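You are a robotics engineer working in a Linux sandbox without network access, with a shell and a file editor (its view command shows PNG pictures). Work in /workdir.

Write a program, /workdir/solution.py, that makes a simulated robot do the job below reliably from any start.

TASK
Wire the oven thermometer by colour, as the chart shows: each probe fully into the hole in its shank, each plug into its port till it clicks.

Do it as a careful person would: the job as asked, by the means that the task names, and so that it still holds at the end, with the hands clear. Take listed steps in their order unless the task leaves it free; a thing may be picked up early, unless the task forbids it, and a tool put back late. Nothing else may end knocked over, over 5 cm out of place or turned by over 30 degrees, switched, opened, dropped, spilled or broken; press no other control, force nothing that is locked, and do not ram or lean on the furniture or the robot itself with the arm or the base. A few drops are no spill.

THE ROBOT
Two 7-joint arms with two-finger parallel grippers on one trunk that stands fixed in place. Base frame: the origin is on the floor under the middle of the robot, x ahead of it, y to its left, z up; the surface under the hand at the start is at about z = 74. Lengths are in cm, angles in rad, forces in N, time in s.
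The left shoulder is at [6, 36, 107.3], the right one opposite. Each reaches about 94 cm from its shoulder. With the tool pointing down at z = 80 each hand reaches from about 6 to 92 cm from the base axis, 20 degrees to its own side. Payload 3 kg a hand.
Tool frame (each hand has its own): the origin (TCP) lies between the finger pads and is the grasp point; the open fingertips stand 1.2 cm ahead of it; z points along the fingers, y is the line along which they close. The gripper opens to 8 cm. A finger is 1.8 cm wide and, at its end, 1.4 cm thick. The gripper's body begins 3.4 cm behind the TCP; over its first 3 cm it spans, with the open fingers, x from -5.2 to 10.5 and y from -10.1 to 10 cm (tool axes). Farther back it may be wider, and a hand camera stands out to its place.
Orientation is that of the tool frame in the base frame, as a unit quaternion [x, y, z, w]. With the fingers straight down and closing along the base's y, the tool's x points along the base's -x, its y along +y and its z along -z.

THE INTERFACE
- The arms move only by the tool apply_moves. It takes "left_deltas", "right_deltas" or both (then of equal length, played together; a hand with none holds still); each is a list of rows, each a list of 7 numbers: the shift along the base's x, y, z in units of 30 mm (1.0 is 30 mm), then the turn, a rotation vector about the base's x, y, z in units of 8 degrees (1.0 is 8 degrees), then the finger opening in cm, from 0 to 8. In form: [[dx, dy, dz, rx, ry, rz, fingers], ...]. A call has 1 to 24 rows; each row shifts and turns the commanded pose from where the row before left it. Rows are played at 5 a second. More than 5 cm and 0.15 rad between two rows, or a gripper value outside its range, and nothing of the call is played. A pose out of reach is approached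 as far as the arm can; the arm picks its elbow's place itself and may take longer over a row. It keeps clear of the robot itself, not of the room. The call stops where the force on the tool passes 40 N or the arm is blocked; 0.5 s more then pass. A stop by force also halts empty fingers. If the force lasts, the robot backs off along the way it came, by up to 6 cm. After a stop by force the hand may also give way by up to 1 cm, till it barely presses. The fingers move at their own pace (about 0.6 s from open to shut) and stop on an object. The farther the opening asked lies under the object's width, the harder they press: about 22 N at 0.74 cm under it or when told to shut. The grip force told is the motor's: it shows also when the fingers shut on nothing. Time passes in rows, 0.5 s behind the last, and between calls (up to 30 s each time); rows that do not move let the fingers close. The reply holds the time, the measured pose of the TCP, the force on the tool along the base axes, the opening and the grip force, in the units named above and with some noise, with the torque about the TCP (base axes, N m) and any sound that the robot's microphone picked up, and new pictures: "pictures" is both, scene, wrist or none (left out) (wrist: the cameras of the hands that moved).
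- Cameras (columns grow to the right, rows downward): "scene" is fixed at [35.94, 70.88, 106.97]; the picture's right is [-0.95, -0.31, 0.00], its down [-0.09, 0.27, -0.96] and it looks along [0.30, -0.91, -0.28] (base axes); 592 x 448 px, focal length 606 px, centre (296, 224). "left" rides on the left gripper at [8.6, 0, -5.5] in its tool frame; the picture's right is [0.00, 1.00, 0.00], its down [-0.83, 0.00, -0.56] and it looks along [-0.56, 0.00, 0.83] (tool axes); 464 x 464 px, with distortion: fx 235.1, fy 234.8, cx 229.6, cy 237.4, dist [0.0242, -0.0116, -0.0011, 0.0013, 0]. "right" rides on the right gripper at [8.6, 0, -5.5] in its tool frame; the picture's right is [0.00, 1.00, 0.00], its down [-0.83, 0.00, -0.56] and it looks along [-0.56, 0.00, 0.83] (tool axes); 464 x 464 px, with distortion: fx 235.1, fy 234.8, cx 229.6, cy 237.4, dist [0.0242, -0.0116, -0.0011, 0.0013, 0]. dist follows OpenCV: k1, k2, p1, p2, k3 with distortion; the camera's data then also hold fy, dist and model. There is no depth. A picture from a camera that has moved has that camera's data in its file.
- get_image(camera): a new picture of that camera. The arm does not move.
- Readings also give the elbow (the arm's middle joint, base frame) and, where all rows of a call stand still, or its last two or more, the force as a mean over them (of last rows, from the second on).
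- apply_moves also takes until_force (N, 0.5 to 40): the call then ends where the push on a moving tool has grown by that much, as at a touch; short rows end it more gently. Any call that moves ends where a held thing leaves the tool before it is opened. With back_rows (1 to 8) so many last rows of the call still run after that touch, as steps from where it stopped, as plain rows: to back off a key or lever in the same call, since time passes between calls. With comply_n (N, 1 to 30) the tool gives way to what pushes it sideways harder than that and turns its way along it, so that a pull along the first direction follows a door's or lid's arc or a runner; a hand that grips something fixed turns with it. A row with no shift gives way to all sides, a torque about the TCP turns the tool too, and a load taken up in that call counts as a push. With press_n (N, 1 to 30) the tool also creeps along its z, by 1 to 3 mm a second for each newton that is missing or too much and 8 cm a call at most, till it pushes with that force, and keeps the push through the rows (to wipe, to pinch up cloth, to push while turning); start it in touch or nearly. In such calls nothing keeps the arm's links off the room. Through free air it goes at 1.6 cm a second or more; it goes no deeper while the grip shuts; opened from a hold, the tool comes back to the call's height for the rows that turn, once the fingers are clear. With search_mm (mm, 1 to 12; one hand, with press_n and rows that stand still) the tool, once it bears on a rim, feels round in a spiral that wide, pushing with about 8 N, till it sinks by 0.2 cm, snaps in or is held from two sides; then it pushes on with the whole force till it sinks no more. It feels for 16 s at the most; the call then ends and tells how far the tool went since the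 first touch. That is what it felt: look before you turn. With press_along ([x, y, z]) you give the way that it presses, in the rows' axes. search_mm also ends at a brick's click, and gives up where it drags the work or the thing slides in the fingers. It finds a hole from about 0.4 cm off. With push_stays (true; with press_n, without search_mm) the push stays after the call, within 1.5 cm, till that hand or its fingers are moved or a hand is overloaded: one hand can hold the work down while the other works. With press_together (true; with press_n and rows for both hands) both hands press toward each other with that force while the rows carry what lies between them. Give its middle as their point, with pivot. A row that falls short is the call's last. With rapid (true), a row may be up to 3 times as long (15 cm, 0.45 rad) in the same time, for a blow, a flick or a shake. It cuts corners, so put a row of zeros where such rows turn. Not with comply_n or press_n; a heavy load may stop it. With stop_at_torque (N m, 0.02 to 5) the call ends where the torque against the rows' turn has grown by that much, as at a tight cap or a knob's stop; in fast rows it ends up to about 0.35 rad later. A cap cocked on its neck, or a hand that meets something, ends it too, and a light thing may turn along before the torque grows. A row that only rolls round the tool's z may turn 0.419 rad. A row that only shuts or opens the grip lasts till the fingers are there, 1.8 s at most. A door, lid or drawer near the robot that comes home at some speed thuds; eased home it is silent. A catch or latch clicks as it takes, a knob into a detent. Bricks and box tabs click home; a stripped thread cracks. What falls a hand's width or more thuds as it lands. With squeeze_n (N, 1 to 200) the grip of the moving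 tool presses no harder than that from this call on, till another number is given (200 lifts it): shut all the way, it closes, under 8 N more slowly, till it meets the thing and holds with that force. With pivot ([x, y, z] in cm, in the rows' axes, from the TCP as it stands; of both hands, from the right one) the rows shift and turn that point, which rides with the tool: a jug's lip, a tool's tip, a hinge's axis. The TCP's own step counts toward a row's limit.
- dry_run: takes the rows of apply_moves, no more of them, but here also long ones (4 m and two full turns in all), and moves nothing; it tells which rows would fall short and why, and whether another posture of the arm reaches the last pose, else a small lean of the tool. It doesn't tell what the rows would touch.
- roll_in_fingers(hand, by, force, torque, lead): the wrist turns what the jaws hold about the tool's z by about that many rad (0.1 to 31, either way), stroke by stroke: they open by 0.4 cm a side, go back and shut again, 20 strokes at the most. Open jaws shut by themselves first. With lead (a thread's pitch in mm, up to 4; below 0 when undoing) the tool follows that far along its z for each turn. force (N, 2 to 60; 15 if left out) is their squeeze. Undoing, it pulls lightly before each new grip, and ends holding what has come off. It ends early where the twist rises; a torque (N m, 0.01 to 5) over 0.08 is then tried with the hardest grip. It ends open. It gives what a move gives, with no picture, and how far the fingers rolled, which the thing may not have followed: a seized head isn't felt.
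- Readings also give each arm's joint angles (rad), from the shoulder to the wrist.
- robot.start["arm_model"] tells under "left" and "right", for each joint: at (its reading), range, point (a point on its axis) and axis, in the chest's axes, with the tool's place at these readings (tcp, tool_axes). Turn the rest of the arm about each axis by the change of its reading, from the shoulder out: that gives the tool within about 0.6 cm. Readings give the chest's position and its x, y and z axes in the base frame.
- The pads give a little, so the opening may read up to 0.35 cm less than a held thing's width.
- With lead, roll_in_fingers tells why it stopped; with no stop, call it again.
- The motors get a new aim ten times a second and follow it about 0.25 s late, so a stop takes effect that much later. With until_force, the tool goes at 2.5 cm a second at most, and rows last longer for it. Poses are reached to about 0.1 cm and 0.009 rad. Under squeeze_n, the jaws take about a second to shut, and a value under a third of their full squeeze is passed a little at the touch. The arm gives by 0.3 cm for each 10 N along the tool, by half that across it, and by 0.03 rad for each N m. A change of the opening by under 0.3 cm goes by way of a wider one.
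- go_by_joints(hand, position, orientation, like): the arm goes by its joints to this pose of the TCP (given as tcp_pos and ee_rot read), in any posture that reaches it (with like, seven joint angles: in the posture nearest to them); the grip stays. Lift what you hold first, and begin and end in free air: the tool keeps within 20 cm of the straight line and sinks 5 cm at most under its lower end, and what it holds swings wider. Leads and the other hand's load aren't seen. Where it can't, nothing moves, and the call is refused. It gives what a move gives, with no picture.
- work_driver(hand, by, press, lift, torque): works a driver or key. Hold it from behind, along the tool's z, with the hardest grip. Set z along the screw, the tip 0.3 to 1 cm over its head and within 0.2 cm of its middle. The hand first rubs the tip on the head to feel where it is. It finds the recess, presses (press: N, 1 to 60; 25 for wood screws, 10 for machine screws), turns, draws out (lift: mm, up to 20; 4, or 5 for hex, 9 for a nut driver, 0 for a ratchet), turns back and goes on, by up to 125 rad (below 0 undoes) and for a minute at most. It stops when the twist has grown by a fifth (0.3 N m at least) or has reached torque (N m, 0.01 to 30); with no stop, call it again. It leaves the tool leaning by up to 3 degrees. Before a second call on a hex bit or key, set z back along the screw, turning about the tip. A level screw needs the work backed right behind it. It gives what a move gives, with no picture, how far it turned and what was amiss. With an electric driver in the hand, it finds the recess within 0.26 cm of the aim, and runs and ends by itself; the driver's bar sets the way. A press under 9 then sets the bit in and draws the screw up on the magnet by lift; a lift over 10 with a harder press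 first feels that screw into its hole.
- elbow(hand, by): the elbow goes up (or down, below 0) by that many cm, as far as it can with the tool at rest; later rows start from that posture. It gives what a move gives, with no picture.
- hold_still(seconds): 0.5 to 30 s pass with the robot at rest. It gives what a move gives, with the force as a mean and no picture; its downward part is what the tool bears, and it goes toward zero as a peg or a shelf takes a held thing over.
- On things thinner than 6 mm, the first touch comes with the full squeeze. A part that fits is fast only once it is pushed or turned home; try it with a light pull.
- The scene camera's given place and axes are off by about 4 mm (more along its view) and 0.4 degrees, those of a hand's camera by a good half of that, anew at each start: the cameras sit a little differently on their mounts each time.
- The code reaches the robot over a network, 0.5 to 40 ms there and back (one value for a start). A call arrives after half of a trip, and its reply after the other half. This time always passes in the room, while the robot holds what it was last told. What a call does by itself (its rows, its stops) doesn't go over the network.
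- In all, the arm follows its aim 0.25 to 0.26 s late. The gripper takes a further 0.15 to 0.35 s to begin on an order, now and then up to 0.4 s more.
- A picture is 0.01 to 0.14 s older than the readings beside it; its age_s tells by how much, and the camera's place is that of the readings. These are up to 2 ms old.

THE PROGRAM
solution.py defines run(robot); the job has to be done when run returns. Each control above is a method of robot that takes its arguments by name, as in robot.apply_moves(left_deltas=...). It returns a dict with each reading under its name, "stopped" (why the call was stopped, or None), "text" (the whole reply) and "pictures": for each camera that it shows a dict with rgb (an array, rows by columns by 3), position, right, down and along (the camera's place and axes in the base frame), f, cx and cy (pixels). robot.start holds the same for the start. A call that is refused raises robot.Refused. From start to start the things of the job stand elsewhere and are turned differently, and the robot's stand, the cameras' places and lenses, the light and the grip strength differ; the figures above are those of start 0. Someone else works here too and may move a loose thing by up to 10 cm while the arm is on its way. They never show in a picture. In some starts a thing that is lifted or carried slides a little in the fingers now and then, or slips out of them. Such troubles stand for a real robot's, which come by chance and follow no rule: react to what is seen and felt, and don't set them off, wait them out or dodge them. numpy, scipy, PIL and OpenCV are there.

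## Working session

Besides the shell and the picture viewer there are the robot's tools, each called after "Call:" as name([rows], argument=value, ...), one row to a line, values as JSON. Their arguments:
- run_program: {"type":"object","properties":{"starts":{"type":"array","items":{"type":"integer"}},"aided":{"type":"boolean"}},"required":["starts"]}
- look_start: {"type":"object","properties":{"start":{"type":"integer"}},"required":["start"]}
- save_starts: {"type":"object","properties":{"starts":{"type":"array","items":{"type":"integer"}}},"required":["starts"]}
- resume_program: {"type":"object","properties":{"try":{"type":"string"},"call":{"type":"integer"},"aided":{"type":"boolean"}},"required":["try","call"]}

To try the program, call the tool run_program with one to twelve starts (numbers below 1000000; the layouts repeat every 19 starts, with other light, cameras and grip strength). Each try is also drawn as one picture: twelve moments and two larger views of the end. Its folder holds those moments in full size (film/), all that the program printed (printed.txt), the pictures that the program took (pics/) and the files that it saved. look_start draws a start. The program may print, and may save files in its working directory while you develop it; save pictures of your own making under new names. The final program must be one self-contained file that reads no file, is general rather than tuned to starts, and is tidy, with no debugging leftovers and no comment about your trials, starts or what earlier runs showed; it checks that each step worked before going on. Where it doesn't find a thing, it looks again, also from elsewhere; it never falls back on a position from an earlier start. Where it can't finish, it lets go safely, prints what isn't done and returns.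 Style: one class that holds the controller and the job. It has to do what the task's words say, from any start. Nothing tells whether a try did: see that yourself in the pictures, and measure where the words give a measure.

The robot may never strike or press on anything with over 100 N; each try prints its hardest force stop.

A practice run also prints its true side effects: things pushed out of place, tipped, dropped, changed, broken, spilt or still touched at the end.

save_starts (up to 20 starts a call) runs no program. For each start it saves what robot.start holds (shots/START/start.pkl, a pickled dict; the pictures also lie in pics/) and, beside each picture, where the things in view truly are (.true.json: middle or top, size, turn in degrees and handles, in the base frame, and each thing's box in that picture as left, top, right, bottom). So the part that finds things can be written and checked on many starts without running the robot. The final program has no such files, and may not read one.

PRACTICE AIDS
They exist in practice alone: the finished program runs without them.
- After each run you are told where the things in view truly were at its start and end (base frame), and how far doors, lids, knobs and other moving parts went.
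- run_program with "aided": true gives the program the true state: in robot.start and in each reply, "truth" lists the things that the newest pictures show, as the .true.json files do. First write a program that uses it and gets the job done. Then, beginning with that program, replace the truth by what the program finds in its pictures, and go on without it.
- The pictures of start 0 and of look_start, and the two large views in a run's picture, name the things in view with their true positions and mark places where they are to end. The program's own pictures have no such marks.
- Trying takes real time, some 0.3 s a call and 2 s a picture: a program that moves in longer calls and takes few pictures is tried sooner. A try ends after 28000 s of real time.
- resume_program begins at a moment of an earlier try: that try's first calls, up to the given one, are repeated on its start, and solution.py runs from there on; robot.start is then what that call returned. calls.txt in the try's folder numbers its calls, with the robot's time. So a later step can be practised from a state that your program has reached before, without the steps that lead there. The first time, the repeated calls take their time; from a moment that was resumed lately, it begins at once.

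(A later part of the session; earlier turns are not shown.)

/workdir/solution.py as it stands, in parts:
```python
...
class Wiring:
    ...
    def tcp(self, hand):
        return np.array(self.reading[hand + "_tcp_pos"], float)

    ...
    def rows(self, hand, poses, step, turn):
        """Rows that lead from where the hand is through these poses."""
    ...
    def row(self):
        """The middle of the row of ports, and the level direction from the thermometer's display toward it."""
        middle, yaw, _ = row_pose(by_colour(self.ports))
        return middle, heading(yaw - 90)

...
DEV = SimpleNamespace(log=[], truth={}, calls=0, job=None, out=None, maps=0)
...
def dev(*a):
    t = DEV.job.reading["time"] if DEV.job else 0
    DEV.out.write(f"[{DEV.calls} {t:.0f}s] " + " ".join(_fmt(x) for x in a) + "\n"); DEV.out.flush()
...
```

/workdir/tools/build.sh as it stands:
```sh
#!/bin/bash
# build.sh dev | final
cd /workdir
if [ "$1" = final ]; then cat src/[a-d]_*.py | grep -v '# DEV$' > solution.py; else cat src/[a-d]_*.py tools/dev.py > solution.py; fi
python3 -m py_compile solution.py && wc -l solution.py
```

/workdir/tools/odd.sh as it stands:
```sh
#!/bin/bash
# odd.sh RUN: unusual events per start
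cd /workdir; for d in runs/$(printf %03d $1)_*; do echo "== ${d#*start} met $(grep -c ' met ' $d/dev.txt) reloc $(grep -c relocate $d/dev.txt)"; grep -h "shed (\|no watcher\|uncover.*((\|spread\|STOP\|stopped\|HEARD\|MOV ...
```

Call:
run_program(starts=[200,201,202,203,204,205,206,207,208,209,210,211])

```text
start 200: the program ran to its end; ended at 521 s after 292 calls; force stops 0; side effects: none; picture: runs/030_start200/film.png
truly, at the start (base frame, cm): red probe lead middle [60.3, 32.9, 74.2]; red plug middle [47.5, 40.2, 74.6], turned 67.0 degrees; red probe middle [47.5, 35.9, 74.6], turned 67.0 degrees; yellow probe lead middle [59.3, 24.2, 74.3]; yellow plug middle [46.0, 24.2, 74.6], turned 89.0 degrees; yellow probe middle [47.6, 20.1, 74.6], turned 89.0 degrees; green probe lead middle [62.7, -5.2, 74.2]; green plug middle [48.0, -5.8, 74.6], turned 116.0 degrees; green probe middle [51.2, -8.7, 74.6], turned 116.0 degrees; blue probe lead middle [63.0, -13.3, 74.2]; blue plug middle [48.3, -14.2, 74.6], turned 101.0 degrees; blue probe middle [50.6, -17.8, 74.6], turned 101.0 degrees; red tomato half middle [58.5, 55.3, 75.7], turned 90.0 degrees; blue-tied lamb shank middle [73.4, 0.4, 77.2], turned -5.0 degrees; yellow tomato half middle [65.1, 55.3, 75.7], turned 90.0 degrees; yellow tomato half middle [58.5, 62.1, 75.7], turned 90.0 degrees
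truly, at the end (base frame, cm): red probe lead middle [67.9, 21.5, 80.2]; red plug middle [59.9, 15.6, 78.3], turned -70.0 degrees; red probe middle [72.1, 21.1, 80.6], turned 106.0 degrees; yellow probe lead middle [68.9, 18.4, 81.4]; yellow plug middle [59.9, 12.5, 78.4], turned -58.0 degrees; yellow probe middle [71.5, 14.2, 80.6], turned 106.0 degrees; green probe lead middle [68.1, 2.7, 83.8]; green plug middle [59.8, 9.4, 78.3], turned 61.0 degrees; green probe middle [70.9, 7.4, 80.6], turned 89.0 degrees; blue probe lead middle [69.0, -1.3, 80.1]; blue plug middle [59.9, 6.3, 78.3], turned -26.0 degrees; blue probe middle [70.3, 0.7, 80.6], turned 63.0 degrees; red tomato half middle [58.5, 55.3, 75.7], turned 90.0 degrees; yellow tomato half middle [65.1, 55.3, 75.7], turned 90.0 degrees; goat cheese round middle [71.8, 55.3, 75.7], turned -120.0 degrees; green tea towel middle [43.8, -44.1, 76.0], its own corners [[44.5, -29.9, 74.1], [36.2, -43.8, 74.1], [53.3, -52.8, 74.1], [47.0, -36.0, 74.3]], 23% lying open
Done: all four probes and plugs are in.

start 201: the program ran to its end; ended at 597 s after 330 calls; force stops 0; side effects: none; picture: runs/030_start201/film.png
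truly, at the start (base frame, cm): red probe lead middle [53.4, 22.8, 74.2]; red plug middle [41.7, 21.5, 74.6], turned 68.0 degrees; red probe middle [41.7, 17.2, 74.6], turned 68.0 degrees; yellow probe lead middle [68.0, 23.8, 74.2]; yellow plug middle [53.3, 25.1, 74.6], turned 92.0 degrees; yellow probe middle [55.1, 21.2, 74.6], turned 92.0 degrees; green probe lead middle [52.3, -12.4, 74.2]; green plug middle [39.4, -5.3, 74.6], turned 86.0 degrees; green probe middle [40.7, -9.4, 74.6], turned 86.0 degrees; blue probe lead middle [56.9, -34.6, 74.2]; blue plug middle [44.0, -27.3, 74.6], turned 68.0 degrees; blue probe middle [44.0, -31.6, 74.6], turned 68.0 degrees; red-tied lamb shank middle [69.2, 9.7, 77.2], turned -3.0 degrees; yellow tomato half middle [60.1, 45.3, 75.7], turned 90.0 degrees; yellow-tied lamb shank middle [68.7, 2.9, 77.2], turned -3.0 degrees; red tomato half middle [53.5, 45.3, 75.7], turned 90.0 degrees
truly, at the end (base frame, cm): red probe lead middle [59.5, 12.4, 79.8]; red plug middle [54.1, 3.4, 78.3], turned 28.0 degrees; red probe middle [65.9, 9.9, 80.6], turned 109.0 degrees; yellow probe lead middle [62.6, 3.0, 81.3]; yellow plug middle [53.9, 0.3, 78.3], turned -91.0 degrees; yellow probe middle [65.6, 3.0, 80.6], turned 110.0 degrees; green probe lead middle [62.5, -8.6, 82.1]; green plug middle [53.6, -2.8, 78.3], turned 93.0 degrees; green probe middle [65.2, -3.8, 80.6], turned 92.0 degrees; blue probe lead middle [63.6, -12.7, 80.0]; blue plug middle [53.4, -5.9, 78.3], turned 62.0 degrees; blue probe middle [64.9, -10.6, 80.6], turned 63.0 degrees; slate board middle [63.5, 48.7, 74.3], turned -90.0 degrees; green tea towel middle [38.8, -54.1, 76.0], its own corners [[39.5, -39.9, 74.1], [31.2, -53.8, 74.1],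 [48.3, -62.8, 74.1], [42.0, -46.0, 74.3]], 23% lying open; serving tray middle [65.5, -52.5, 75.2], turned -90.0 degrees; red-tied lamb shank middle [69.0, 9.7, 77.2], turned -6.0 degrees
Done: all four probes and plugs are in.

start 202: the program ran to its end; ended at 655 s after 383 calls; force stops 0; side effects: none; picture: runs/030_start202/film.png
truly, at the start (base frame, cm): red probe lead middle [58.9, 29.8, 74.2]; red plug middle [44.4, 32.3, 74.6], turned 88.0 degrees; red probe middle [45.8, 28.2, 74.6], turned 88.0 degrees; yellow probe lead middle [71.9, 24.6, 74.2]; yellow plug middle [57.2, 25.7, 74.6], turned 93.0 degrees; yellow probe middle [59.0, 21.8, 74.6], turned 93.0 degrees; green probe lead middle [57.9, -5.7, 74.2]; green plug middle [45.1, 1.5, 74.6], turned 85.0 degrees; green probe middle [46.3, -2.6, 74.6], turned 85.0 degrees; blue probe lead middle [66.4, -13.9, 74.2]; blue plug middle [51.7, -14.9, 74.6], turned 121.0 degrees; blue probe middle [55.2, -17.4, 74.6], turned 121.0 degrees; red-tied lamb shank middle [74.3, 16.3, 77.2], turned 0.0 degrees; red tomato half middle [58.5, 50.3, 75.7], turned 90.0 degrees; oven thermometer middle [58.7, 4.3, 75.6], turned -82.0 degrees; yellow tomato half middle [65.1, 50.3, 75.7], turned 90.0 degrees
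truly, at the end (base frame, cm): red probe lead middle [66.9, 17.4, 80.3]; red plug middle [59.7, 9.2, 78.3], turned 19.0 degrees; red probe middle [71.2, 16.1, 80.6], turned 113.0 degrees; yellow probe lead middle [67.6, 14.9, 81.5]; yellow plug middle [60.2, 6.1, 78.3], turned -2.0 degrees; yellow probe middle [71.1, 9.4, 80.6], turned 114.0 degrees; green probe lead middle [68.6, -0.2, 80.8]; green plug middle [60.6, 3.0, 78.3], turned 89.0 degrees; green probe middle [71.2, 2.6, 80.6], turned 94.0 degrees; blue probe lead middle [68.9, -5.8, 80.6]; blue plug middle [61.0, 0.0, 78.3], turned -143.0 degrees; blue probe middle [71.2, -4.2, 80.6], turned 68.0 degrees; red tomato half middle [58.5, 50.3, 75.7], turned 90.0 degrees; yellow tomato half middle [65.1, 50.3, 75.7], turned 90.0 degrees; green tea towel middle [43.8, -49.1, 76.0], its own corners [[44.5, -34.9, 74.1], [36.2, -48.7, 74.1], [53.4, -57.7, 74.1], [47.0, -41.0, 74.3]], 23% lying open; goat cheese round middle [71.8, 50.3, 75.7], turned -120.0 degrees
Done: all four probes and plugs are in.

start 203: the program ran to its end; ended at 701 s after 400 calls; force stops 0; side effects: none; picture: runs/030_start203/film.png
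truly, at the start (base frame, cm): red probe lead middle [81.5, 22.8, 74.2]; red plug middle [71.1, 33.0, 74.6], turned 52.0 degrees; red probe middle [69.8, 28.9, 74.6], turned 51.0 degrees; yellow probe lead middle [70.3, 14.8, 76.0]; yellow plug middle [57.2, 20.1, 74.6], turned 73.0 degrees; yellow probe middle [57.6, 15.8, 74.6], turned 73.0 degrees; green probe lead middle [76.5, -17.4, 74.2]; green plug middle [63.8, -9.9, 74.6], turned 70.0 degrees; green probe middle [63.9, -14.2, 74.6], turned 70.0 degrees; blue probe lead middle [63.9, -33.8, 74.2]; blue plug middle [52.9, -23.9, 74.6], turned 55.0 degrees; blue probe middle [52.0, -28.1, 74.6], turned 55.0 degrees; red-tied lamb shank middle [79.3, 11.3, 77.2], turned 0.0 degrees; oven thermometer middle [64.5, 3.1, 75.6], turned -88.0 degrees; red tomato half middle [63.5, 45.3, 75.7], turned 90.0 degrees; yellow-tied lamb shank middle [79.3, 4.5, 77.2], turned 0.0 degrees
truly, at the end (base frame, cm): red probe lead middle [75.7, 11.5, 81.4]; red plug middle [66.1, 7.8, 78.3], turned -88.0 degrees; red probe middle [76.1, 11.2, 80.6], turned 85.0 degrees; yellow probe lead middle [77.0, 6.6, 80.7]; yellow plug middle [66.2, 4.7, 78.3], turned -90.0 degrees; yellow probe middle [76.1, 4.4, 80.6], turned 113.0 degrees; green probe lead middle [72.7, -2.9, 80.9]; green plug middle [66.3, 1.6, 78.3], turned -39.0 degrees; green probe middle [76.2, -2.4, 80.6], turned 72.0 degrees; blue probe lead middle [74.3, -7.5, 80.6]; blue plug middle [66.4, -1.4, 78.3], turned 62.0 degrees; blue probe middle [76.2, -9.1, 80.6], turned 69.0 degrees; yellow tomato half middle [70.1, 45.3, 75.7], turned 90.0 degrees; green tea towel middle [48.8, -54.1, 76.0], its own corners [[49.5, -39.9, 74.1], [41.2, -53.8, 74.1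], [58.3, -62.8, 74.1], [52.0, -46.0, 74.3]], 23% lying open; slate board middle [73.5, 48.7, 74.3], turned -90.0 degrees; goat cheese round middle [76.8, 45.3, 75.7], turned -120.0 degrees
Done: all four probes and plugs are in.

start 204: the program ran to its end; ended at 541 s after 304 calls; force stops 0; side effects: none; picture: runs/030_start204/film.png
truly, at the start (base frame, cm): red probe lead middle [55.9, 20.6, 74.2]; red plug middle [44.9, 30.4, 74.6], turned 56.0 degrees; red probe middle [43.9, 26.2, 74.6], turned 56.0 degrees; yellow probe lead middle [63.8, 16.4, 74.3]; yellow plug middle [49.5, 18.2, 74.6], turned 82.0 degrees; yellow probe middle [50.6, 14.0, 74.6], turned 82.0 degrees; green probe lead middle [52.3, -12.2, 74.2]; green plug middle [39.0, -10.0, 74.6], turned 121.0 degrees; green probe middle [42.4, -12.6, 74.6], turned 121.0 degrees; blue probe lead middle [57.8, -30.9, 74.2]; blue plug middle [43.8, -26.3, 74.6], turned 79.0 degrees; blue probe middle [44.6, -30.6, 74.6], turned 79.0 degrees; blue-tied lamb shank middle [68.8, -11.2, 77.2], turned 2.0 degrees; oven thermometer middle [52.4, -0.5, 75.6], turned -80.0 degrees; green-tied lamb shank middle [68.6, -4.4, 77.2], turned 2.0 degrees; red tomato half middle [53.5, 45.3, 75.7], turned 90.0 degrees
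truly, at the end (base frame, cm): red probe lead middle [62.1, 11.8, 79.9]; red plug middle [53.2, 4.4, 78.3], turned -142.0 degrees; red probe middle [65.0, 9.0, 80.6], turned 104.0 degrees; yellow probe lead middle [63.2, 8.0, 82.9]; yellow plug middle [53.8, 1.4, 78.3], turned -63.0 degrees; yellow probe middle [65.2, 2.2, 80.6], turned 114.0 degrees; green probe lead middle [62.5, -8.2, 81.7]; green plug middle [54.4, -1.7, 78.3], turned 147.0 degrees; green probe middle [65.4, -4.7, 80.6], turned 96.0 degrees; blue probe lead middle [63.9, -10.3, 80.8]; blue plug middle [54.9, -4.7, 78.3], turned 63.0 degrees; blue probe middle [65.7, -11.4, 80.6], turned 70.0 degrees; red tomato half middle [53.5, 45.3, 75.7], turned 90.0 degrees; yellow tomato half middle [60.1, 45.3, 75.7], turned 90.0 degrees; goat cheese round middle [66.8, 45.3, 75.7], turned -120.0 degrees; yellow tomato half middle [53.5, 52.1, 75.7], turned 90.0 degrees
Done: all four probes and plugs are in.

start 205: the program ran to its end; ended at 506 s after 275 calls; force stops 0; side effects: none; picture: runs/030_start205/film.png
truly, at the start (base frame, cm): red probe lead middle [58.1, 36.6, 74.2]; red plug middle [45.9, 44.7, 74.6], turned 64.0 degrees; red probe middle [45.5, 40.4, 74.6], turned 64.0 degrees; yellow probe lead middle [52.4, 15.7, 75.4]; yellow plug middle [40.8, 23.8, 74.6], turned 63.0 degrees; yellow probe middle [40.4, 19.5, 74.6], turned 63.0 degrees; green probe lead middle [53.7, -15.3, 74.3]; green plug middle [41.9, -6.4, 74.6], turned 62.0 degrees; green probe middle [41.4, -10.7, 74.6], turned 62.0 degrees; blue probe lead middle [54.8, -12.6, 74.3]; blue plug middle [41.3, -18.7, 74.6], turned 122.0 degrees; blue probe middle [44.9, -21.2, 74.6],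 turned 118.0 degrees; blue-tied lamb shank middle [70.0, 1.6, 77.2], turned 0.0 degrees; red-tied lamb shank middle [70.0, 22.0, 77.2], turned 0.0 degrees; serving tray middle [65.5, -42.5, 75.2], turned -90.0 degrees; yellow-tied lamb shank middle [70.0, 15.2, 77.2], turned 0.0 degrees
truly, at the end (base frame, cm): red probe lead middle [64.0, 24.1, 80.3]; red plug middle [56.0, 15.1, 78.3], turned -61.0 degrees; red probe middle [67.0, 21.8, 80.6], turned 101.0 degrees; yellow probe lead middle [65.1, 14.5, 79.9]; yellow plug middle [55.7, 12.0, 78.3], turned -62.0 degrees; yellow probe middle [66.9, 15.0, 80.6], turned 111.0 degrees; green probe lead middle [64.4, 7.8, 80.8]; green plug middle [55.5, 8.9, 78.3], turned 62.0 degrees; green probe middle [66.9, 8.3, 80.6], turned 95.0 degrees; blue probe lead middle [64.3, -1.2, 79.9]; blue plug middle [55.2, 5.8, 78.3], turned -28.0 degrees; blue probe middle [66.9, 1.5, 80.6], turned 71.0 degrees; red tomato half middle [53.5, 55.3, 75.7], turned 90.0 degrees; yellow tomato half middle [60.1, 55.3, 75.7], turned 90.0 degrees; goat cheese round middle [66.8, 55.3, 75.7], turned -120.0 degrees; yellow tomato half middle [53.5, 62.1, 75.7], turned 90.0 degrees
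Done: all four probes and plugs are in.

start 206: the program ran to its end; ended at 679 s after 385 calls; force stops 0; side effects: none; picture: runs/030_start206/film.png
truly, at the start (base frame, cm): red probe lead middle [80.2, 36.5, 74.2]; red plug middle [66.5, 30.9, 74.6], turned 120.0 degrees; red probe middle [69.9, 28.3, 74.6], turned 118.0 degrees; yellow probe lead middle [63.0, 23.0, 74.2]; yellow plug middle [48.6, 20.1, 74.6], turned 109.0 degrees; yellow probe middle [51.4, 16.8, 74.6], turned 109.0 degrees; green probe lead middle [69.0, -23.5, 74.3]; green plug middle [58.6, -13.0, 74.6], turned 52.0 degrees; green probe middle [57.4, -17.1, 74.6], turned 52.0 degrees; blue probe lead middle [73.5, -25.4, 74.3]; blue plug middle [59.2, -28.7, 74.6], turned 111.0 degrees; blue probe middle [62.0, -31.9, 74.6], turned 110.0 degrees; red tomato half middle [58.5, 45.3, 75.7], turned 90.0 degrees; oven thermometer middle [58.5, 0.8, 75.6], turned -88.0 degrees; yellow tomato half middle [65.1, 45.3, 75.7], turned 90.0 degrees; yellow tomato half middle [58.5, 52.1, 75.7], turned 90.0 degrees
truly, at the end (base frame, cm): red probe lead middle [70.3, 12.0, 80.0]; red plug middle [60.0, 5.5, 78.3], turned -62.0 degrees; red probe middle [72.3, 10.0, 80.6], turned 84.0 degrees; yellow probe lead middle [68.6, 7.6, 82.1]; yellow plug middle [60.1, 2.4, 78.3], turned -62.0 degrees; yellow probe middle [71.9, 3.2, 80.6], turned 110.0 degrees; green probe lead middle [65.0, -6.4, 79.6]; green plug middle [60.2, -0.7, 78.3], turned 60.0 degrees; green probe middle [71.6, -3.5, 80.6], turned -2.0 degrees; blue probe lead middle [65.1, -9.1, 79.5]; blue plug middle [60.3, -3.8, 78.3], turned -118.0 degrees; blue probe middle [71.2, -10.3, 80.6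], turned 84.0 degrees; yellow tomato half middle [65.1, 45.3, 75.7], turned 90.0 degrees; goat cheese round middle [71.8, 45.3, 75.7], turned -120.0 degrees; green tea towel middle [43.8, -54.1, 76.0], its own corners [[44.5, -39.9, 74.1], [36.2, -53.8, 74.1], [53.3, -62.8, 74.1], [47.0, -46.0, 74.3]], 23% lying open; slate board middle [68.5, 48.7, 74.3], turned -90.0 degrees
Done: all four probes and plugs are in.

start 207: the program ran to its end; ended at 756 s after 434 calls; force stops 0; side effects: none; picture: runs/030_start207/film.png
truly, at the start (base frame, cm): red probe lead middle [84.1, 33.5, 74.2]; red plug middle [69.7, 34.6, 74.6], turned 86.0 degrees; red probe middle [71.0, 30.5, 74.6], turned 86.0 degrees; yellow probe lead middle [61.3, 23.8, 74.2]; yellow plug middle [48.7, 28.6, 74.6], turned 57.0 degrees; yellow probe middle [47.9, 24.4, 74.6], turned 56.0 degrees; green probe lead middle [68.3, -11.0, 74.2]; green plug middle [53.9, -8.1, 74.6], turned 86.0 degrees; green probe middle [55.2, -12.2, 74.6], turned 86.0 degrees; blue probe lead middle [60.4, -21.4, 74.2]; blue plug middle [45.8, -18.9, 74.6], turned 87.0 degrees; blue probe middle [47.3, -22.9, 74.6], turned 87.0 degrees; red-tied lamb shank middle [74.2, 17.0, 77.2], turned -1.0 degrees; red tomato half middle [58.5, 50.3, 75.7], turned 90.0 degrees; oven thermometer middle [57.3, 7.3, 75.6], turned -92.0 degrees; yellow tomato half middle [65.1, 50.3, 75.7], turned 90.0 degrees
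truly, at the end (base frame, cm): red probe lead middle [69.7, 18.5, 80.4]; red plug middle [59.2, 12.0, 78.3], turned -61.0 degrees; red probe middle [71.0, 16.9, 80.6], turned 83.0 degrees; yellow probe lead middle [66.8, 11.3, 80.8]; yellow plug middle [59.1, 8.9, 78.3], turned -153.0 degrees; yellow probe middle [70.9, 10.0, 80.6], turned 129.0 degrees; green probe lead middle [69.1, -1.2, 81.0]; green plug middle [59.0, 5.8, 78.3], turned 62.0 degrees; green probe middle [70.9, 3.3, 80.6], turned 95.0 degrees; blue probe lead middle [64.2, -1.6, 80.7]; blue plug middle [58.9, 2.7, 78.3], turned -29.0 degrees; blue probe middle [71.0, -3.4, 80.6], turned 67.0 degrees; red tomato half middle [58.5, 50.3, 75.7], turned 90.0 degrees; yellow tomato half middle [65.1, 50.3, 75.7], turned 90.0 degrees; yellow tomato half middle [58.5, 57.1, 75.7], turned 90.0 degrees; red tomato half middle [65.1, 57.1, 75.7], turned 90.0 degrees
Done: all four probes and plugs are in.

start 208: the program ran to its end; ended at 739 s after 407 calls; force stops 0; side effects: none; picture: runs/030_start208/film.png
truly, at the start (base frame, cm): red probe lead middle [81.2, 33.4, 74.2]; red plug middle [66.6, 31.6, 74.6], turned 105.0 degrees; red probe middle [69.1, 28.1, 74.6], turned 105.0 degrees; yellow probe lead middle [60.0, 16.8, 74.2]; yellow plug middle [45.7, 15.9, 74.6], turned 93.0 degrees; yellow probe middle [47.5, 12.0, 74.6], turned 93.0 degrees; green probe lead middle [59.1, -26.9, 74.3]; green plug middle [49.2, -15.9, 74.6], turned 52.0 degrees; green probe middle [48.0, -20.1, 74.6], turned 55.0 degrees; blue probe lead middle [63.5, -31.8, 74.3]; blue plug middle [49.7, -26.8, 74.6], turned 70.0 degrees; blue probe middle [50.4, -31.0, 74.6], turned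 78.0 degrees; blue-tied lamb shank middle [72.8, -10.7, 77.2], turned -1.0 degrees; red tomato half middle [58.5, 45.3, 75.7], turned 90.0 degrees; red-tied lamb shank middle [73.0, 9.7, 77.2], turned -1.0 degrees; yellow tomato half middle [65.1, 45.3, 75.7], turned 90.0 degrees
truly, at the end (base frame, cm): red probe lead middle [67.1, 7.5, 79.1]; red plug middle [59.1, 1.7, 78.3], turned -179.0 degrees; red probe middle [69.9, 9.6, 80.6], turned 85.0 degrees; yellow probe lead middle [66.3, 5.8, 80.8]; yellow plug middle [58.3, -1.3, 78.3], turned -60.0 degrees; yellow probe middle [69.7, 2.8, 80.6], turned 114.0 degrees; green probe lead middle [67.9, -4.8, 80.9]; green plug middle [57.4, -4.3, 78.3], turned 61.0 degrees; green probe middle [69.8, -4.0, 80.6], turned 96.0 degrees; blue probe lead middle [67.2, -13.6, 80.3]; blue plug middle [56.6, -7.3, 78.3], turned 62.0 degrees; blue probe middle [69.7, -10.8, 80.6], turned 68.0 degrees; green tea towel middle [43.8, -54.1, 76.0], its own corners [[44.5, -39.9, 74.1], [36.2, -53.8, 74.1], [53.3, -62.8, 74.1], [47.0, -46.0, 74.3]], 23% lying open; goat cheese round middle [71.8, 45.3, 75.7], turned -120.0 degrees; serving tray middle [70.5, -52.5, 75.2], turned -90.0 degrees; slate board middle [68.5, 48.7, 74.3], turned -90.0 degrees
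Done: all four probes and plugs are in.

start 209: the program ran to its end; ended at 599 s after 337 calls; force stops 0; side effects: none; picture: runs/030_start209/film.png
truly, at the start (base frame, cm): red probe lead middle [61.5, 17.1, 74.2]; red plug middle [48.8, 21.0, 74.6], turned 59.0 degrees; red probe middle [48.1, 16.7, 74.6], turned 59.0 degrees; yellow probe lead middle [62.1, 10.3, 74.2]; yellow plug middle [48.6, 10.1, 74.6], turned 79.0 degrees; yellow probe middle [49.4, 5.9, 74.6], turned 79.0 degrees; green probe lead middle [68.5, -29.6, 74.2]; green plug middle [56.8, -20.8, 74.6], turned 60.0 degrees; green probe middle [56.2, -25.0, 74.6], turned 60.0 degrees; blue probe lead middle [59.6, -25.8, 74.5]; blue plug middle [45.6, -29.5, 74.6], turned 111.0 degrees; blue probe middle [48.5, -32.7, 74.6], turned 110.0 degrees; blue-tied lamb shank middle [73.5, -15.2, 77.2], turned -4.0 degrees; oven thermometer middle [58.2, -5.6, 75.6], turned -94.0 degrees; green-tied lamb shank middle [74.0, -8.4, 77.2], turned -4.0 degrees; red-tied lamb shank middle [75.0, 5.1, 77.2], turned -4.0 degrees
truly, at the end (base frame, cm): red probe lead middle [66.4, 7.0, 80.1]; red plug middle [60.2, -1.1, 78.3], turned -2.0 degrees; red probe middle [71.8, 5.3, 80.6], turned 108.0 degrees; yellow probe lead middle [66.2, 1.2, 79.8]; yellow plug middle [60.0, -4.2, 78.3], turned -62.0 degrees; yellow probe middle [71.4, -1.5, 80.6], turned 109.0 degrees; green probe lead middle [69.4, -14.4, 82.1]; green plug middle [59.8, -7.3, 78.3], turned 63.0 degrees; green probe middle [70.8, -8.3, 80.6], turned 90.0 degrees; blue probe lead middle [66.2, -15.6, 79.4]; blue plug middle [59.6, -10.4, 78.3], turned -28.0 degrees; blue probe middle [70.4, -15.1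, 80.6], turned 65.0 degrees; red tomato half middle [58.5, 40.3, 75.7], turned 90.0 degrees; yellow tomato half middle [65.1, 40.3, 75.7], turned 90.0 degrees; green tea towel middle [43.8, -59.1, 76.0], its own corners [[44.5, -44.9, 74.1], [36.2, -58.7, 74.1], [53.4, -67.7, 74.1], [47.0, -51.0, 74.3]], 23% lying open; slate board middle [68.5, 43.7, 74.3], turned -90.0 degrees
Done: all four probes and plugs are in.

start 210: the program ran to its end; ended at 605 s after 337 calls; force stops 0; side effects: none; picture: runs/030_start210/film.png
truly, at the start (base frame, cm): red probe lead middle [75.6, 33.9, 74.2]; red plug middle [61.8, 39.2, 74.6], turned 77.0 degrees; red probe middle [62.5, 34.9, 74.6], turned 77.0 degrees; yellow probe lead middle [78.1, 24.6, 74.2]; yellow plug middle [64.7, 29.6, 74.6], turned 67.0 degrees; yellow probe middle [64.7, 25.3, 74.6], turned 67.0 degrees; green probe lead middle [62.6, 2.4, 75.5]; green plug middle [51.7, -6.2, 74.6], turned 129.0 degrees; green probe middle [55.4, -8.3, 74.6], turned 129.0 degrees; blue probe lead middle [76.3, -16.8, 74.2]; blue plug middle [62.0, -20.3, 74.6], turned 111.0 degrees; blue probe middle [64.9, -23.5, 74.6], turned 111.0 degrees; blue-tied lamb shank middle [78.7, -3.6, 77.2], turned -1.0 degrees; green-tied lamb shank middle [78.8, 3.2, 77.2], turned -1.0 degrees; oven thermometer middle [62.7, 7.5, 75.6], turned -84.0 degrees; roasting tin middle [78.5, 6.5, 75.4], turned -91.0 degrees
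truly, at the end (base frame, cm): red probe lead middle [73.5, 19.7, 80.3]; red plug middle [63.9, 12.4, 78.3], turned -153.0 degrees; red probe middle [75.8, 16.8, 80.6], turned 91.0 degrees; yellow probe lead middle [72.4, 10.4, 84.3]; yellow plug middle [64.2, 9.3, 78.3], turned -91.0 degrees; yellow probe middle [75.8, 10.0, 80.6], turned 112.0 degrees; green probe lead middle [67.7, 8.1, 82.3]; green plug middle [64.5, 6.2, 78.3], turned 152.0 degrees; green probe middle [75.6, 3.3, 80.6], turned 95.0 degrees; blue probe lead middle [75.1, -2.9, 81.0]; blue plug middle [64.8, 3.1, 78.3], turned 62.0 degrees; blue probe middle [75.6, -3.5, 80.6], turned 62.0 degrees; yellow tomato half middle [70.1, 50.3, 75.7], turned 90.0 degrees; green tea towel middle [48.8, -49.1, 76.0], its own corners [[49.5, -34.9, 74.1], [41.2, -48.8, 74.1], [58.3, -57.8, 74.1], [52.0, -41.0, 74.3]], 23% lying open; slate board middle [73.5, 53.7, 74.3], turned -90.0 degrees; goat cheese round middle [76.8, 50.3, 75.7], turned -120.0 degrees
Done: all four probes and plugs are in.

start 211: the program ran to its end; ended at 535 s after 299 calls; force stops 0; side effects: none; picture: runs/030_start211/film.png
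truly, at the start (base frame, cm): red probe lead middle [56.5, 25.4, 74.5]; red plug middle [43.8, 31.5, 74.6], turned 64.0 degrees; red probe middle [43.5, 27.2, 74.6], turned 64.0 degrees; yellow probe lead middle [68.1, 36.1, 74.2]; yellow plug middle [54.2, 31.3, 74.6], turned 116.0 degrees; yellow probe middle [57.4, 28.4, 74.6], turned 116.0 degrees; green probe lead middle [56.6, -14.3, 74.2]; green plug middle [41.9, -15.2, 74.6], turned 101.0 degrees; green probe middle [44.2, -18.8, 74.6], turned 101.0 degrees; blue probe lead middle [68.4, -24.2, 74.2]; blue plug middle [54.9, -18.1, 74.6], turned 73.0 degrees; blue probe middle [55.3, -22.4, 74.6], turned 73.0 degrees; blue-tied lamb shank middle [69.5, -4.8, 77.2], turned 1.0 degrees; green-tied lamb shank middle [69.3, 2.0, 77.2], turned 1.0 degrees; yellow tomato half middle [60.1, 50.3, 75.7], turned 90.0 degrees; red tomato half middle [53.5, 50.3, 75.7], turned 90.0 degrees
truly, at the end (base frame, cm): red probe lead middle [62.0, 16.5, 79.5]; red plug middle [56.2, 13.3, 78.4], turned -153.0 degrees; red probe middle [66.0, 15.5, 80.6], turned 115.0 degrees; yellow probe lead middle [63.9, 10.5, 81.9]; yellow plug middle [56.3, 10.2, 78.3], turned -153.0 degrees; yellow probe middle [66.3, 8.2, 80.6], turned 154.0 degrees; green probe lead middle [62.4, 2.6, 80.7]; green plug middle [56.4, 7.1, 78.3], turned -23.0 degrees; green probe middle [66.1, 1.8, 80.6], turned 98.0 degrees; blue probe lead middle [64.3, -5.8, 80.8]; blue plug middle [56.6, 4.0, 78.3], turned 145.0 degrees; blue probe middle [66.3, -4.9, 80.6], turned 79.0 degrees; red tomato half middle [53.5, 50.3, 75.7], turned 90.0 degrees; yellow tomato half middle [60.1, 50.3, 75.7], turned 90.0 degrees; yellow tomato half middle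 [53.5, 57.1, 75.7], turned 90.0 degrees; goat cheese round middle [66.8, 50.3, 75.7], turned -120.0 degrees
Done: all four probes and plugs are in.
```

View /workdir/runs/030_start211/film.png

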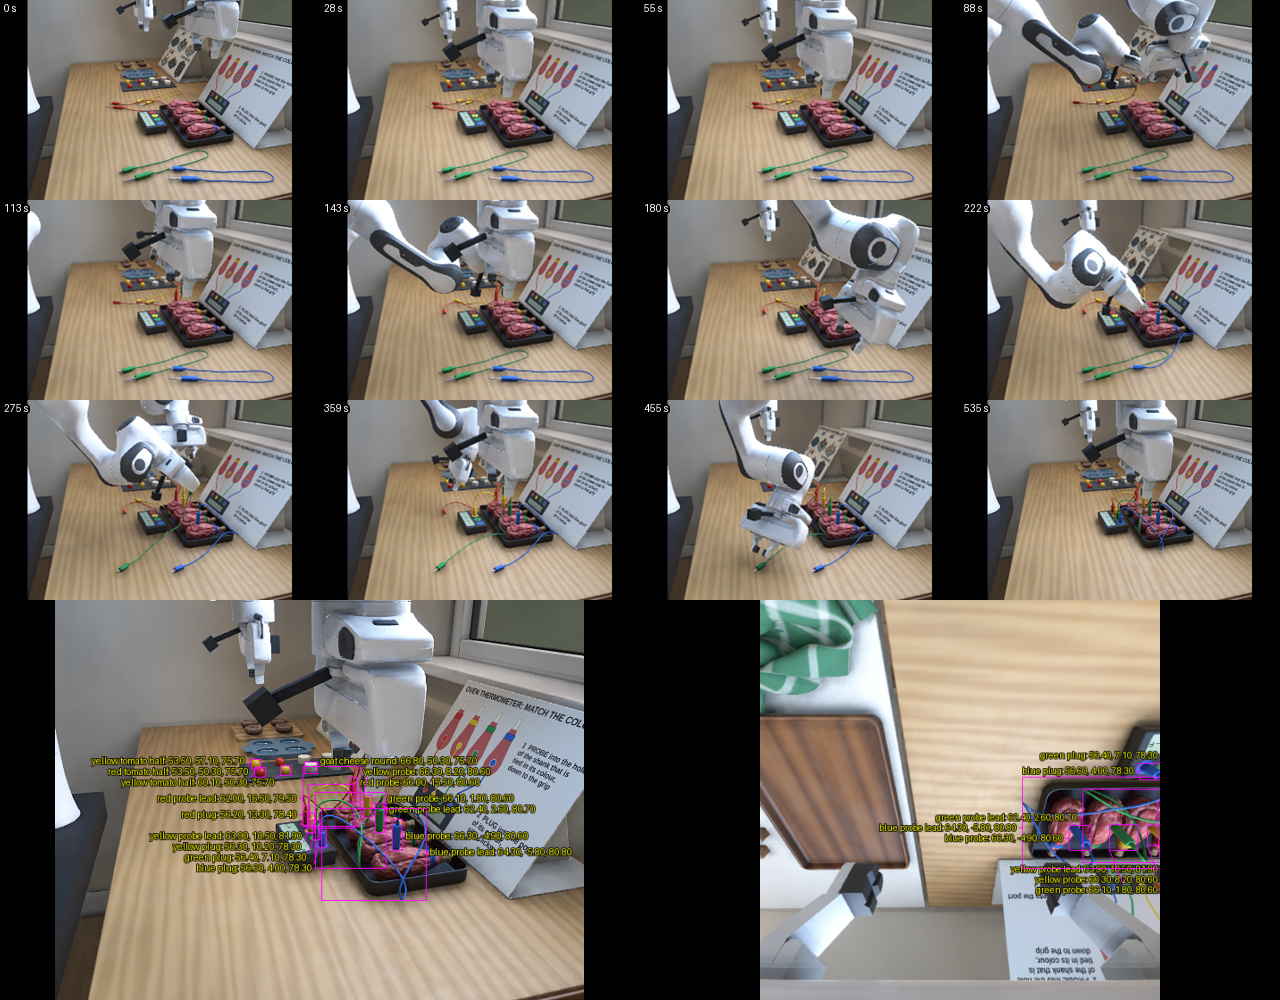

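```bash
cd /workdir; tools/odd.sh 30 | cut -c1-200 | head -70
```

```text
== 200 met 9 reloc 1
== 201 met 8 reloc 5
== 202 met 13 reloc 4
== 203 met 10 reloc 5
[29 60s] uncover red ((left yellow probe))
[178 320s] spread green
[221 399s] shed ((0.10 5.04) (0.60 -18.96))
[224 401s] shed ((0.10 5.04) (0.60 -18.96) (0.60 -18.96))
[227 403s] shed ((0.10 5.04) (0.60 -18.96) (0.60 -18.96) (0.30 14.64))
[343 606s] RESULT green plug False False
== 204 met 8 reloc 3
== 205 met 8 reloc 1
== 206 met 9 reloc 7
== 207 met 11 reloc 7
[119 210s] RESULT yellow probe False False
[140 247s] take failed [-0.12  0.03  0.22] 2.47
[430 745s] review ((red probe))
== 208 met 9 reloc 6
[212 393s] mistaken yellow plug [65.94 44.66 74.63] 0.61
[277 517s] RESULT red plug False False
== 209 met 9 reloc 5
== 210 met 9 reloc 4
[150 272s] shed ((0.80 -9.34) (inf -27.34))
[193 349s] uncover yellow ((right green plug))
== 211 met 8 reloc 2
[79 145s] shed ((0.80 23.07) (0.40 46.47))
[82 147s] shed ((0.80 23.07) (0.40 46.47) (inf 64.47))
```

```bash
cd /workdir && for s in 202 203 207 208; do python3 tools/brief.py 30 $s 110 | awk 'length>135'; done | cut -c1-900
```

```text
 33:rr 0.87 took1.15 C17/22/13 W29/78/4 fit0.55/0.52/1.61 p+1.0b3.04 T- sock0.87/0.07 aim0.05 met0.19 C17/22/0 W29/78/4 fit0.55/0.51/0.57 p+1.1b3.04 T- sock0.86/0.04 aim0.09 met0.26 C17/22/0 W29/78/4 fit0.55/0.52/0.52 p+1.3b3.05 T- sock0.87/0.04 aim0.04 met1.34 push(0.04,3.64,0N) e1 144s] 
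 89:yr 0.89 reloc1.15 L2 101:yr 0.98 took1.14 C17/22/19 W29/78/4 fit0.58/0.46/-1.73 p-1.3b3.09 T- sock0.82/0.03 aim0.05 met0.10 C17/22/0 W29/78/4 fit0.55/0.48/3.84 p+2.3b2.98 T- sock0.82/0.04 aim0.01 met0.20 C17/22/0 W29/78/5 fit0.54/0.46/-2.84 p-0.2b3.04 T- sock0.82/0.03 aim0.06 met0.05 C17/22/0 W29/78/4 fit0.54/0.48/3.43 p+3.0b2.96 T- sock0.82/0.01 aim0.05 met1.24 push(0.05,3.63,2N) e1 269s] 
 171:br 0.77 took1.13 C17/-22/13 W29/78/4 fit0.63/0.27/0.92 p+0.5b2.91 T- sock0.57/0.07 sock0.62/0.09 aim0.08 met1.32 push(0.07,3.63,2N) e1 331s] 
 200:gr 0.84 reloc1.12 L2 212:gr 0.93 took1.18 C17/5/19 W29/102/6 fit0.71/0.52/0.88 p+0.3b2.92 T- sock0.70/0.04 sock0.69/0.05 aim0.01 met1.43 push(0.03,3.62,2N) e1 402s] 
 244:yl 0.86 CROWD reloc1.20 L2 256:yl 0.96 took1.25 C11/-62/5 W26/115/6 fit0.44/0.49/4.14 p+2.2b1.89 T- sock1.00/0.04 aim0.02 met0.06 sear(0.12,1.02,0N) push(0.12,1.34,0N) e2 474s] 
depth 346:bl 0.62 reloc1.17 L2 358:bl 0.79 took1.21 C11/62/5 W26/115/6 fit0.65/0.28/-0.16 p+0.0b1.82 T- sock1.00/0.10 aim0.08 met0.14 sear(0.07,1.36,-0N) e1 647s] 
<[29 60s] uncover red ((left yellow probe))> reloc1.16 L2  49:rr 0.92 reloc1.17 L2 61:rr 0.98 took1.16 C17/-5/13 W29/102/6 fit0.66/0.63/0.80 p+0.7b2.92 T- sock0.88/0.00 aim0.04 met1.33 push(0.04,3.59,1N) e2 156s] 
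 90:yr 0.96 took1.16 C17/22/19 W29/78/4 fit0.56/0.53/2.10 p+2.0b2.88 T- sock0.90/0.04 aim0.06 met0.10 C17/22/0 W29/78/5 fit0.59/0.50/0.99 p+2.6b2.93 T- sock0.90/0.05 aim0.08 met1.26 push(0.17,3.55,1N) e1 225s] 
 depth 139:br 0.63 reloc1.13 L2 151:br 0.86 took1.14 C17/-22/13 W29/78/4 fit0.58/0.22/0.96 p+0.7b2.90 T-2.5 sock0.81/0.06 aim0.04 met1.39 push(0.13,3.63,1N) e1 313s] 
 <[178 320s] spread green> reloc1.15 L2 192:gr 0.86 CROWD reloc1.12 L2 204:gr 0.99 took1.14 C17/5/19 W29/102/6 fit0.69/0.60/0.91 p+0.6b3.08 T-0.4 C17/-19/0 T-0.9 <[221 399s] shed ((0.10 5.04) (0.60 -18.96))> C17/-19/0 T-0.9 <[224 401s] shed ((0.10 5.04) (0.60 -18.96) (0.60 -18.96))> C17/15/0 T0.4 <[227 403s] shed ((0.10 5.04) (0.60 -18.96) (0.60 -18.96) (0.30 14.64))> C17/-19/0 sock0.83/0.07 aim0.09 met1.33 push(0.14,3.64,2N) e1 421s] 
 309:gl 1.00 took1.17 C11/62/5 W26/115/6 fit0.47/0.51/-7.74 p-5.9b1.89 T- sock1.00/0.03 aim0.05 met0.01 sear(0.30,0.11,6N) C11/62/0 W26/115/6 fit0.51/0.53/16.67 p+9.9b1.54 606s] FAILED  False False
 33:rr 0.88 reloc1.14 L2 45:rr 0.94 took1.12 C17/-6/13 W29/102/6 fit0.60/0.61/2.46 p+2.1b3.07 T- sock0.90/0.03 aim0.01 met1.32 push(0.04,3.66,2N) e1 126s] 
 74:yr 0.98 took1.14 C17/21/19 W29/78/4 fit0.54/0.53/-0.82 p-0.5b3.07 T- sock0.88/0.08 aim0.10 met0.11 C17/21/0 W29/78/4 fit0.56/0.53/-1.97 p-2.1b3.07 T- sock0.89/0.01 aim0.07 met0.06 C17/21/0 W29/78/4 fit0.50/0.50/12.46 p+10.3b2.71 210s] FAILED  False False
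 125:yr 0.87 reloc1.20 L2 137:yr 0.93 <[140 247s] take failed [-0.12  0.03  0.22] 2.47> 147:yr 0.92 reloc1.26 L2 159:yr 0.93 took1.24 C17/21/19 W29/78/4 fit0.59/0.51/-0.28 p+0.2b3.19 T- sock0.89/0.01 aim0.03 met1.36 push(0.04,3.67,2N) e2 320s] 
 193:br 0.76 reloc1.08 L2 depth 209:br 0.73 took1.12 C17/-23/13 W29/78/4 fit0.58/0.23/1.18 p+0.4b3.01 T-3.5 sock0.86/0.09 aim0.07 met1.31 push(0.06,3.64,2N) e2 414s] 
 239:gr 0.80 CROWD reloc1.09 L2 250:gr 0.99 took1.11 C17/4/19 W29/102/6 fit0.73/0.58/-2.10 p-2.0b3.15 T- sock0.88/0.04 aim0.19 met0.12 C17/4/0 W29/102/6 fit0.77/0.59/2.99 p+0.7b3.07 T- sock0.86/0.04 aim0.05 met1.35 push(0.11,3.64,1N) e1 504s] 
 321:rl 0.88 reloc1.12 L2 333:rl 0.96 took1.12 C11/-62/5 W26/115/6 fit0.58/0.62/0.56 p-0.0b1.98 T- sock1.00/0.03 aim0.03 met0.30 sear(0.01,1.38,1N) e1 618s] 
 364:gl 0.94 CROWD reloc1.13 L2 376:gl 0.98 took1.12 C11/62/5 W26/115/6 fit0.58/0.58/0.48 p-0.1b1.91 T- sock1.00/0.02 aim0.03 met0.05 sear(0.17,1.37,-0N) e1 695s] 
 36:rr 0.88 reloc1.16 L2 48:rr 0.96 took1.15 C17/-5/13 W29/102/6 fit0.70/0.63/1.12 p+0.6b3.06 T- sock0.84/0.05 aim0.08 met1.38 push(0.06,3.70,1N) e1 132s] 
 depth 87:yr 0.52 reloc1.13 L2 99:yr 0.90 took1.21 C17/21/19 W29/78/4 fit0.60/0.50/2.11 p+1.9b3.03 T- sock0.91/0.09 aim0.03 met1.28 push(0.06,3.70,1N) e1 223s] 
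 depth 134:br 0.67 reloc1.16 L2 146:br 0.91 took1.16 C17/-22/13 W29/78/4 fit0.55/0.22/1.44 p+1.1b2.92 T- sock0.71/0.07 aim0.04 met1.44 push(0.08,3.60,1N) e1 312s] 
 depth <[212 393s] mistaken yellow plug [65.94 44.66 74.63] 0.61> 216:yl 0.87 took1.16 C11/-62/5 W26/115/6 fit0.45/0.52/-2.52 p-0.7b1.84 T- sock1.00/0.05 aim0.05 met0.11 sear(0.03,1.38,1N) e1 438s] 
 245:rl 0.97 took1.18 C11/-62/5 W26/115/6 fit0.53/0.66/-5.09 p-3.3b2.00 T- sock1.00/0.03 aim0.01 met0.05 sear(0.29,0.33,10N) C11/-62/0 W26/115/6 fit0.57/0.56/20.26 p+16.2b1.57 517s] FAILED  False False
 283:rl 0.93 reloc1.22 L2 295:rl 0.97 took1.29 C11/-62/5 W26/115/6 fit0.52/0.64/0.58 p+0.0b1.99 T- sock1.00/0.08 aim0.04 met0.50 push(0.01,1.46,-0N) e1 584s] 
 328:gl 0.89 reloc1.16 L2 340:gl 0.86 took1.18 C11/62/5 W26/115/6 fit0.62/0.52/1.31 p-0.3b1.87 T- sock1.00/0.04 aim0.11 met0.14 sear(0.03,1.37,1N) e1 660s] 
depth 370:bl 0.62 reloc1.16 L2 382:bl 0.83 took1.15 C11/62/5 W26/115/6 fit0.59/0.33/9.52 p+8.3b1.82 T- sock1.00/0.05 aim0.02 met0.10 sear(0.06,1.31,1N) e0 730s] 
```

```bash
cd /workdir && cat > tools/drop.py <<'E'

# ======================================================================== practice only: let a carried peg fall
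_send = Wiring.send
DEV.carries = 0
def _drop_send(self, hand, rows, **options):
    if sys._getframe(2).f_code.co_name == "approach" and len(rows) > 8:
        DEV.carries += 1
        if not hasattr(DEV, "chance"):
            DEV.chance = np.random.default_rng(int(abs(self.row()[0].sum()) * 1000))
            DEV.drops = {int(DEV.chance.integers(1, 5)), int(DEV.chance.integers(6, 10))}
        if DEV.carries in DEV.drops:
            k = int(DEV.chance.integers(2, len(rows)))
            _send(self, hand, rows[:k], **options)
            dev("DROP", hand, k, len(rows), self.tcp(hand))
            _send(self, hand, [[0.0] * 6 + [4.0]] * 6)
            _send(self, hand, [[0.0] * 6 + [0.0]] * 3)
            self.reading["stopped"] = "the held thing left the tool"
            return self.reading
    return _send(self, hand, rows, **options)
Wiring.send = _drop_send
E
tools/build.sh dev && cat tools/drop.py >> solution.py && python3 -m py_compile solution.py
```

```text
1641 solution.py
```

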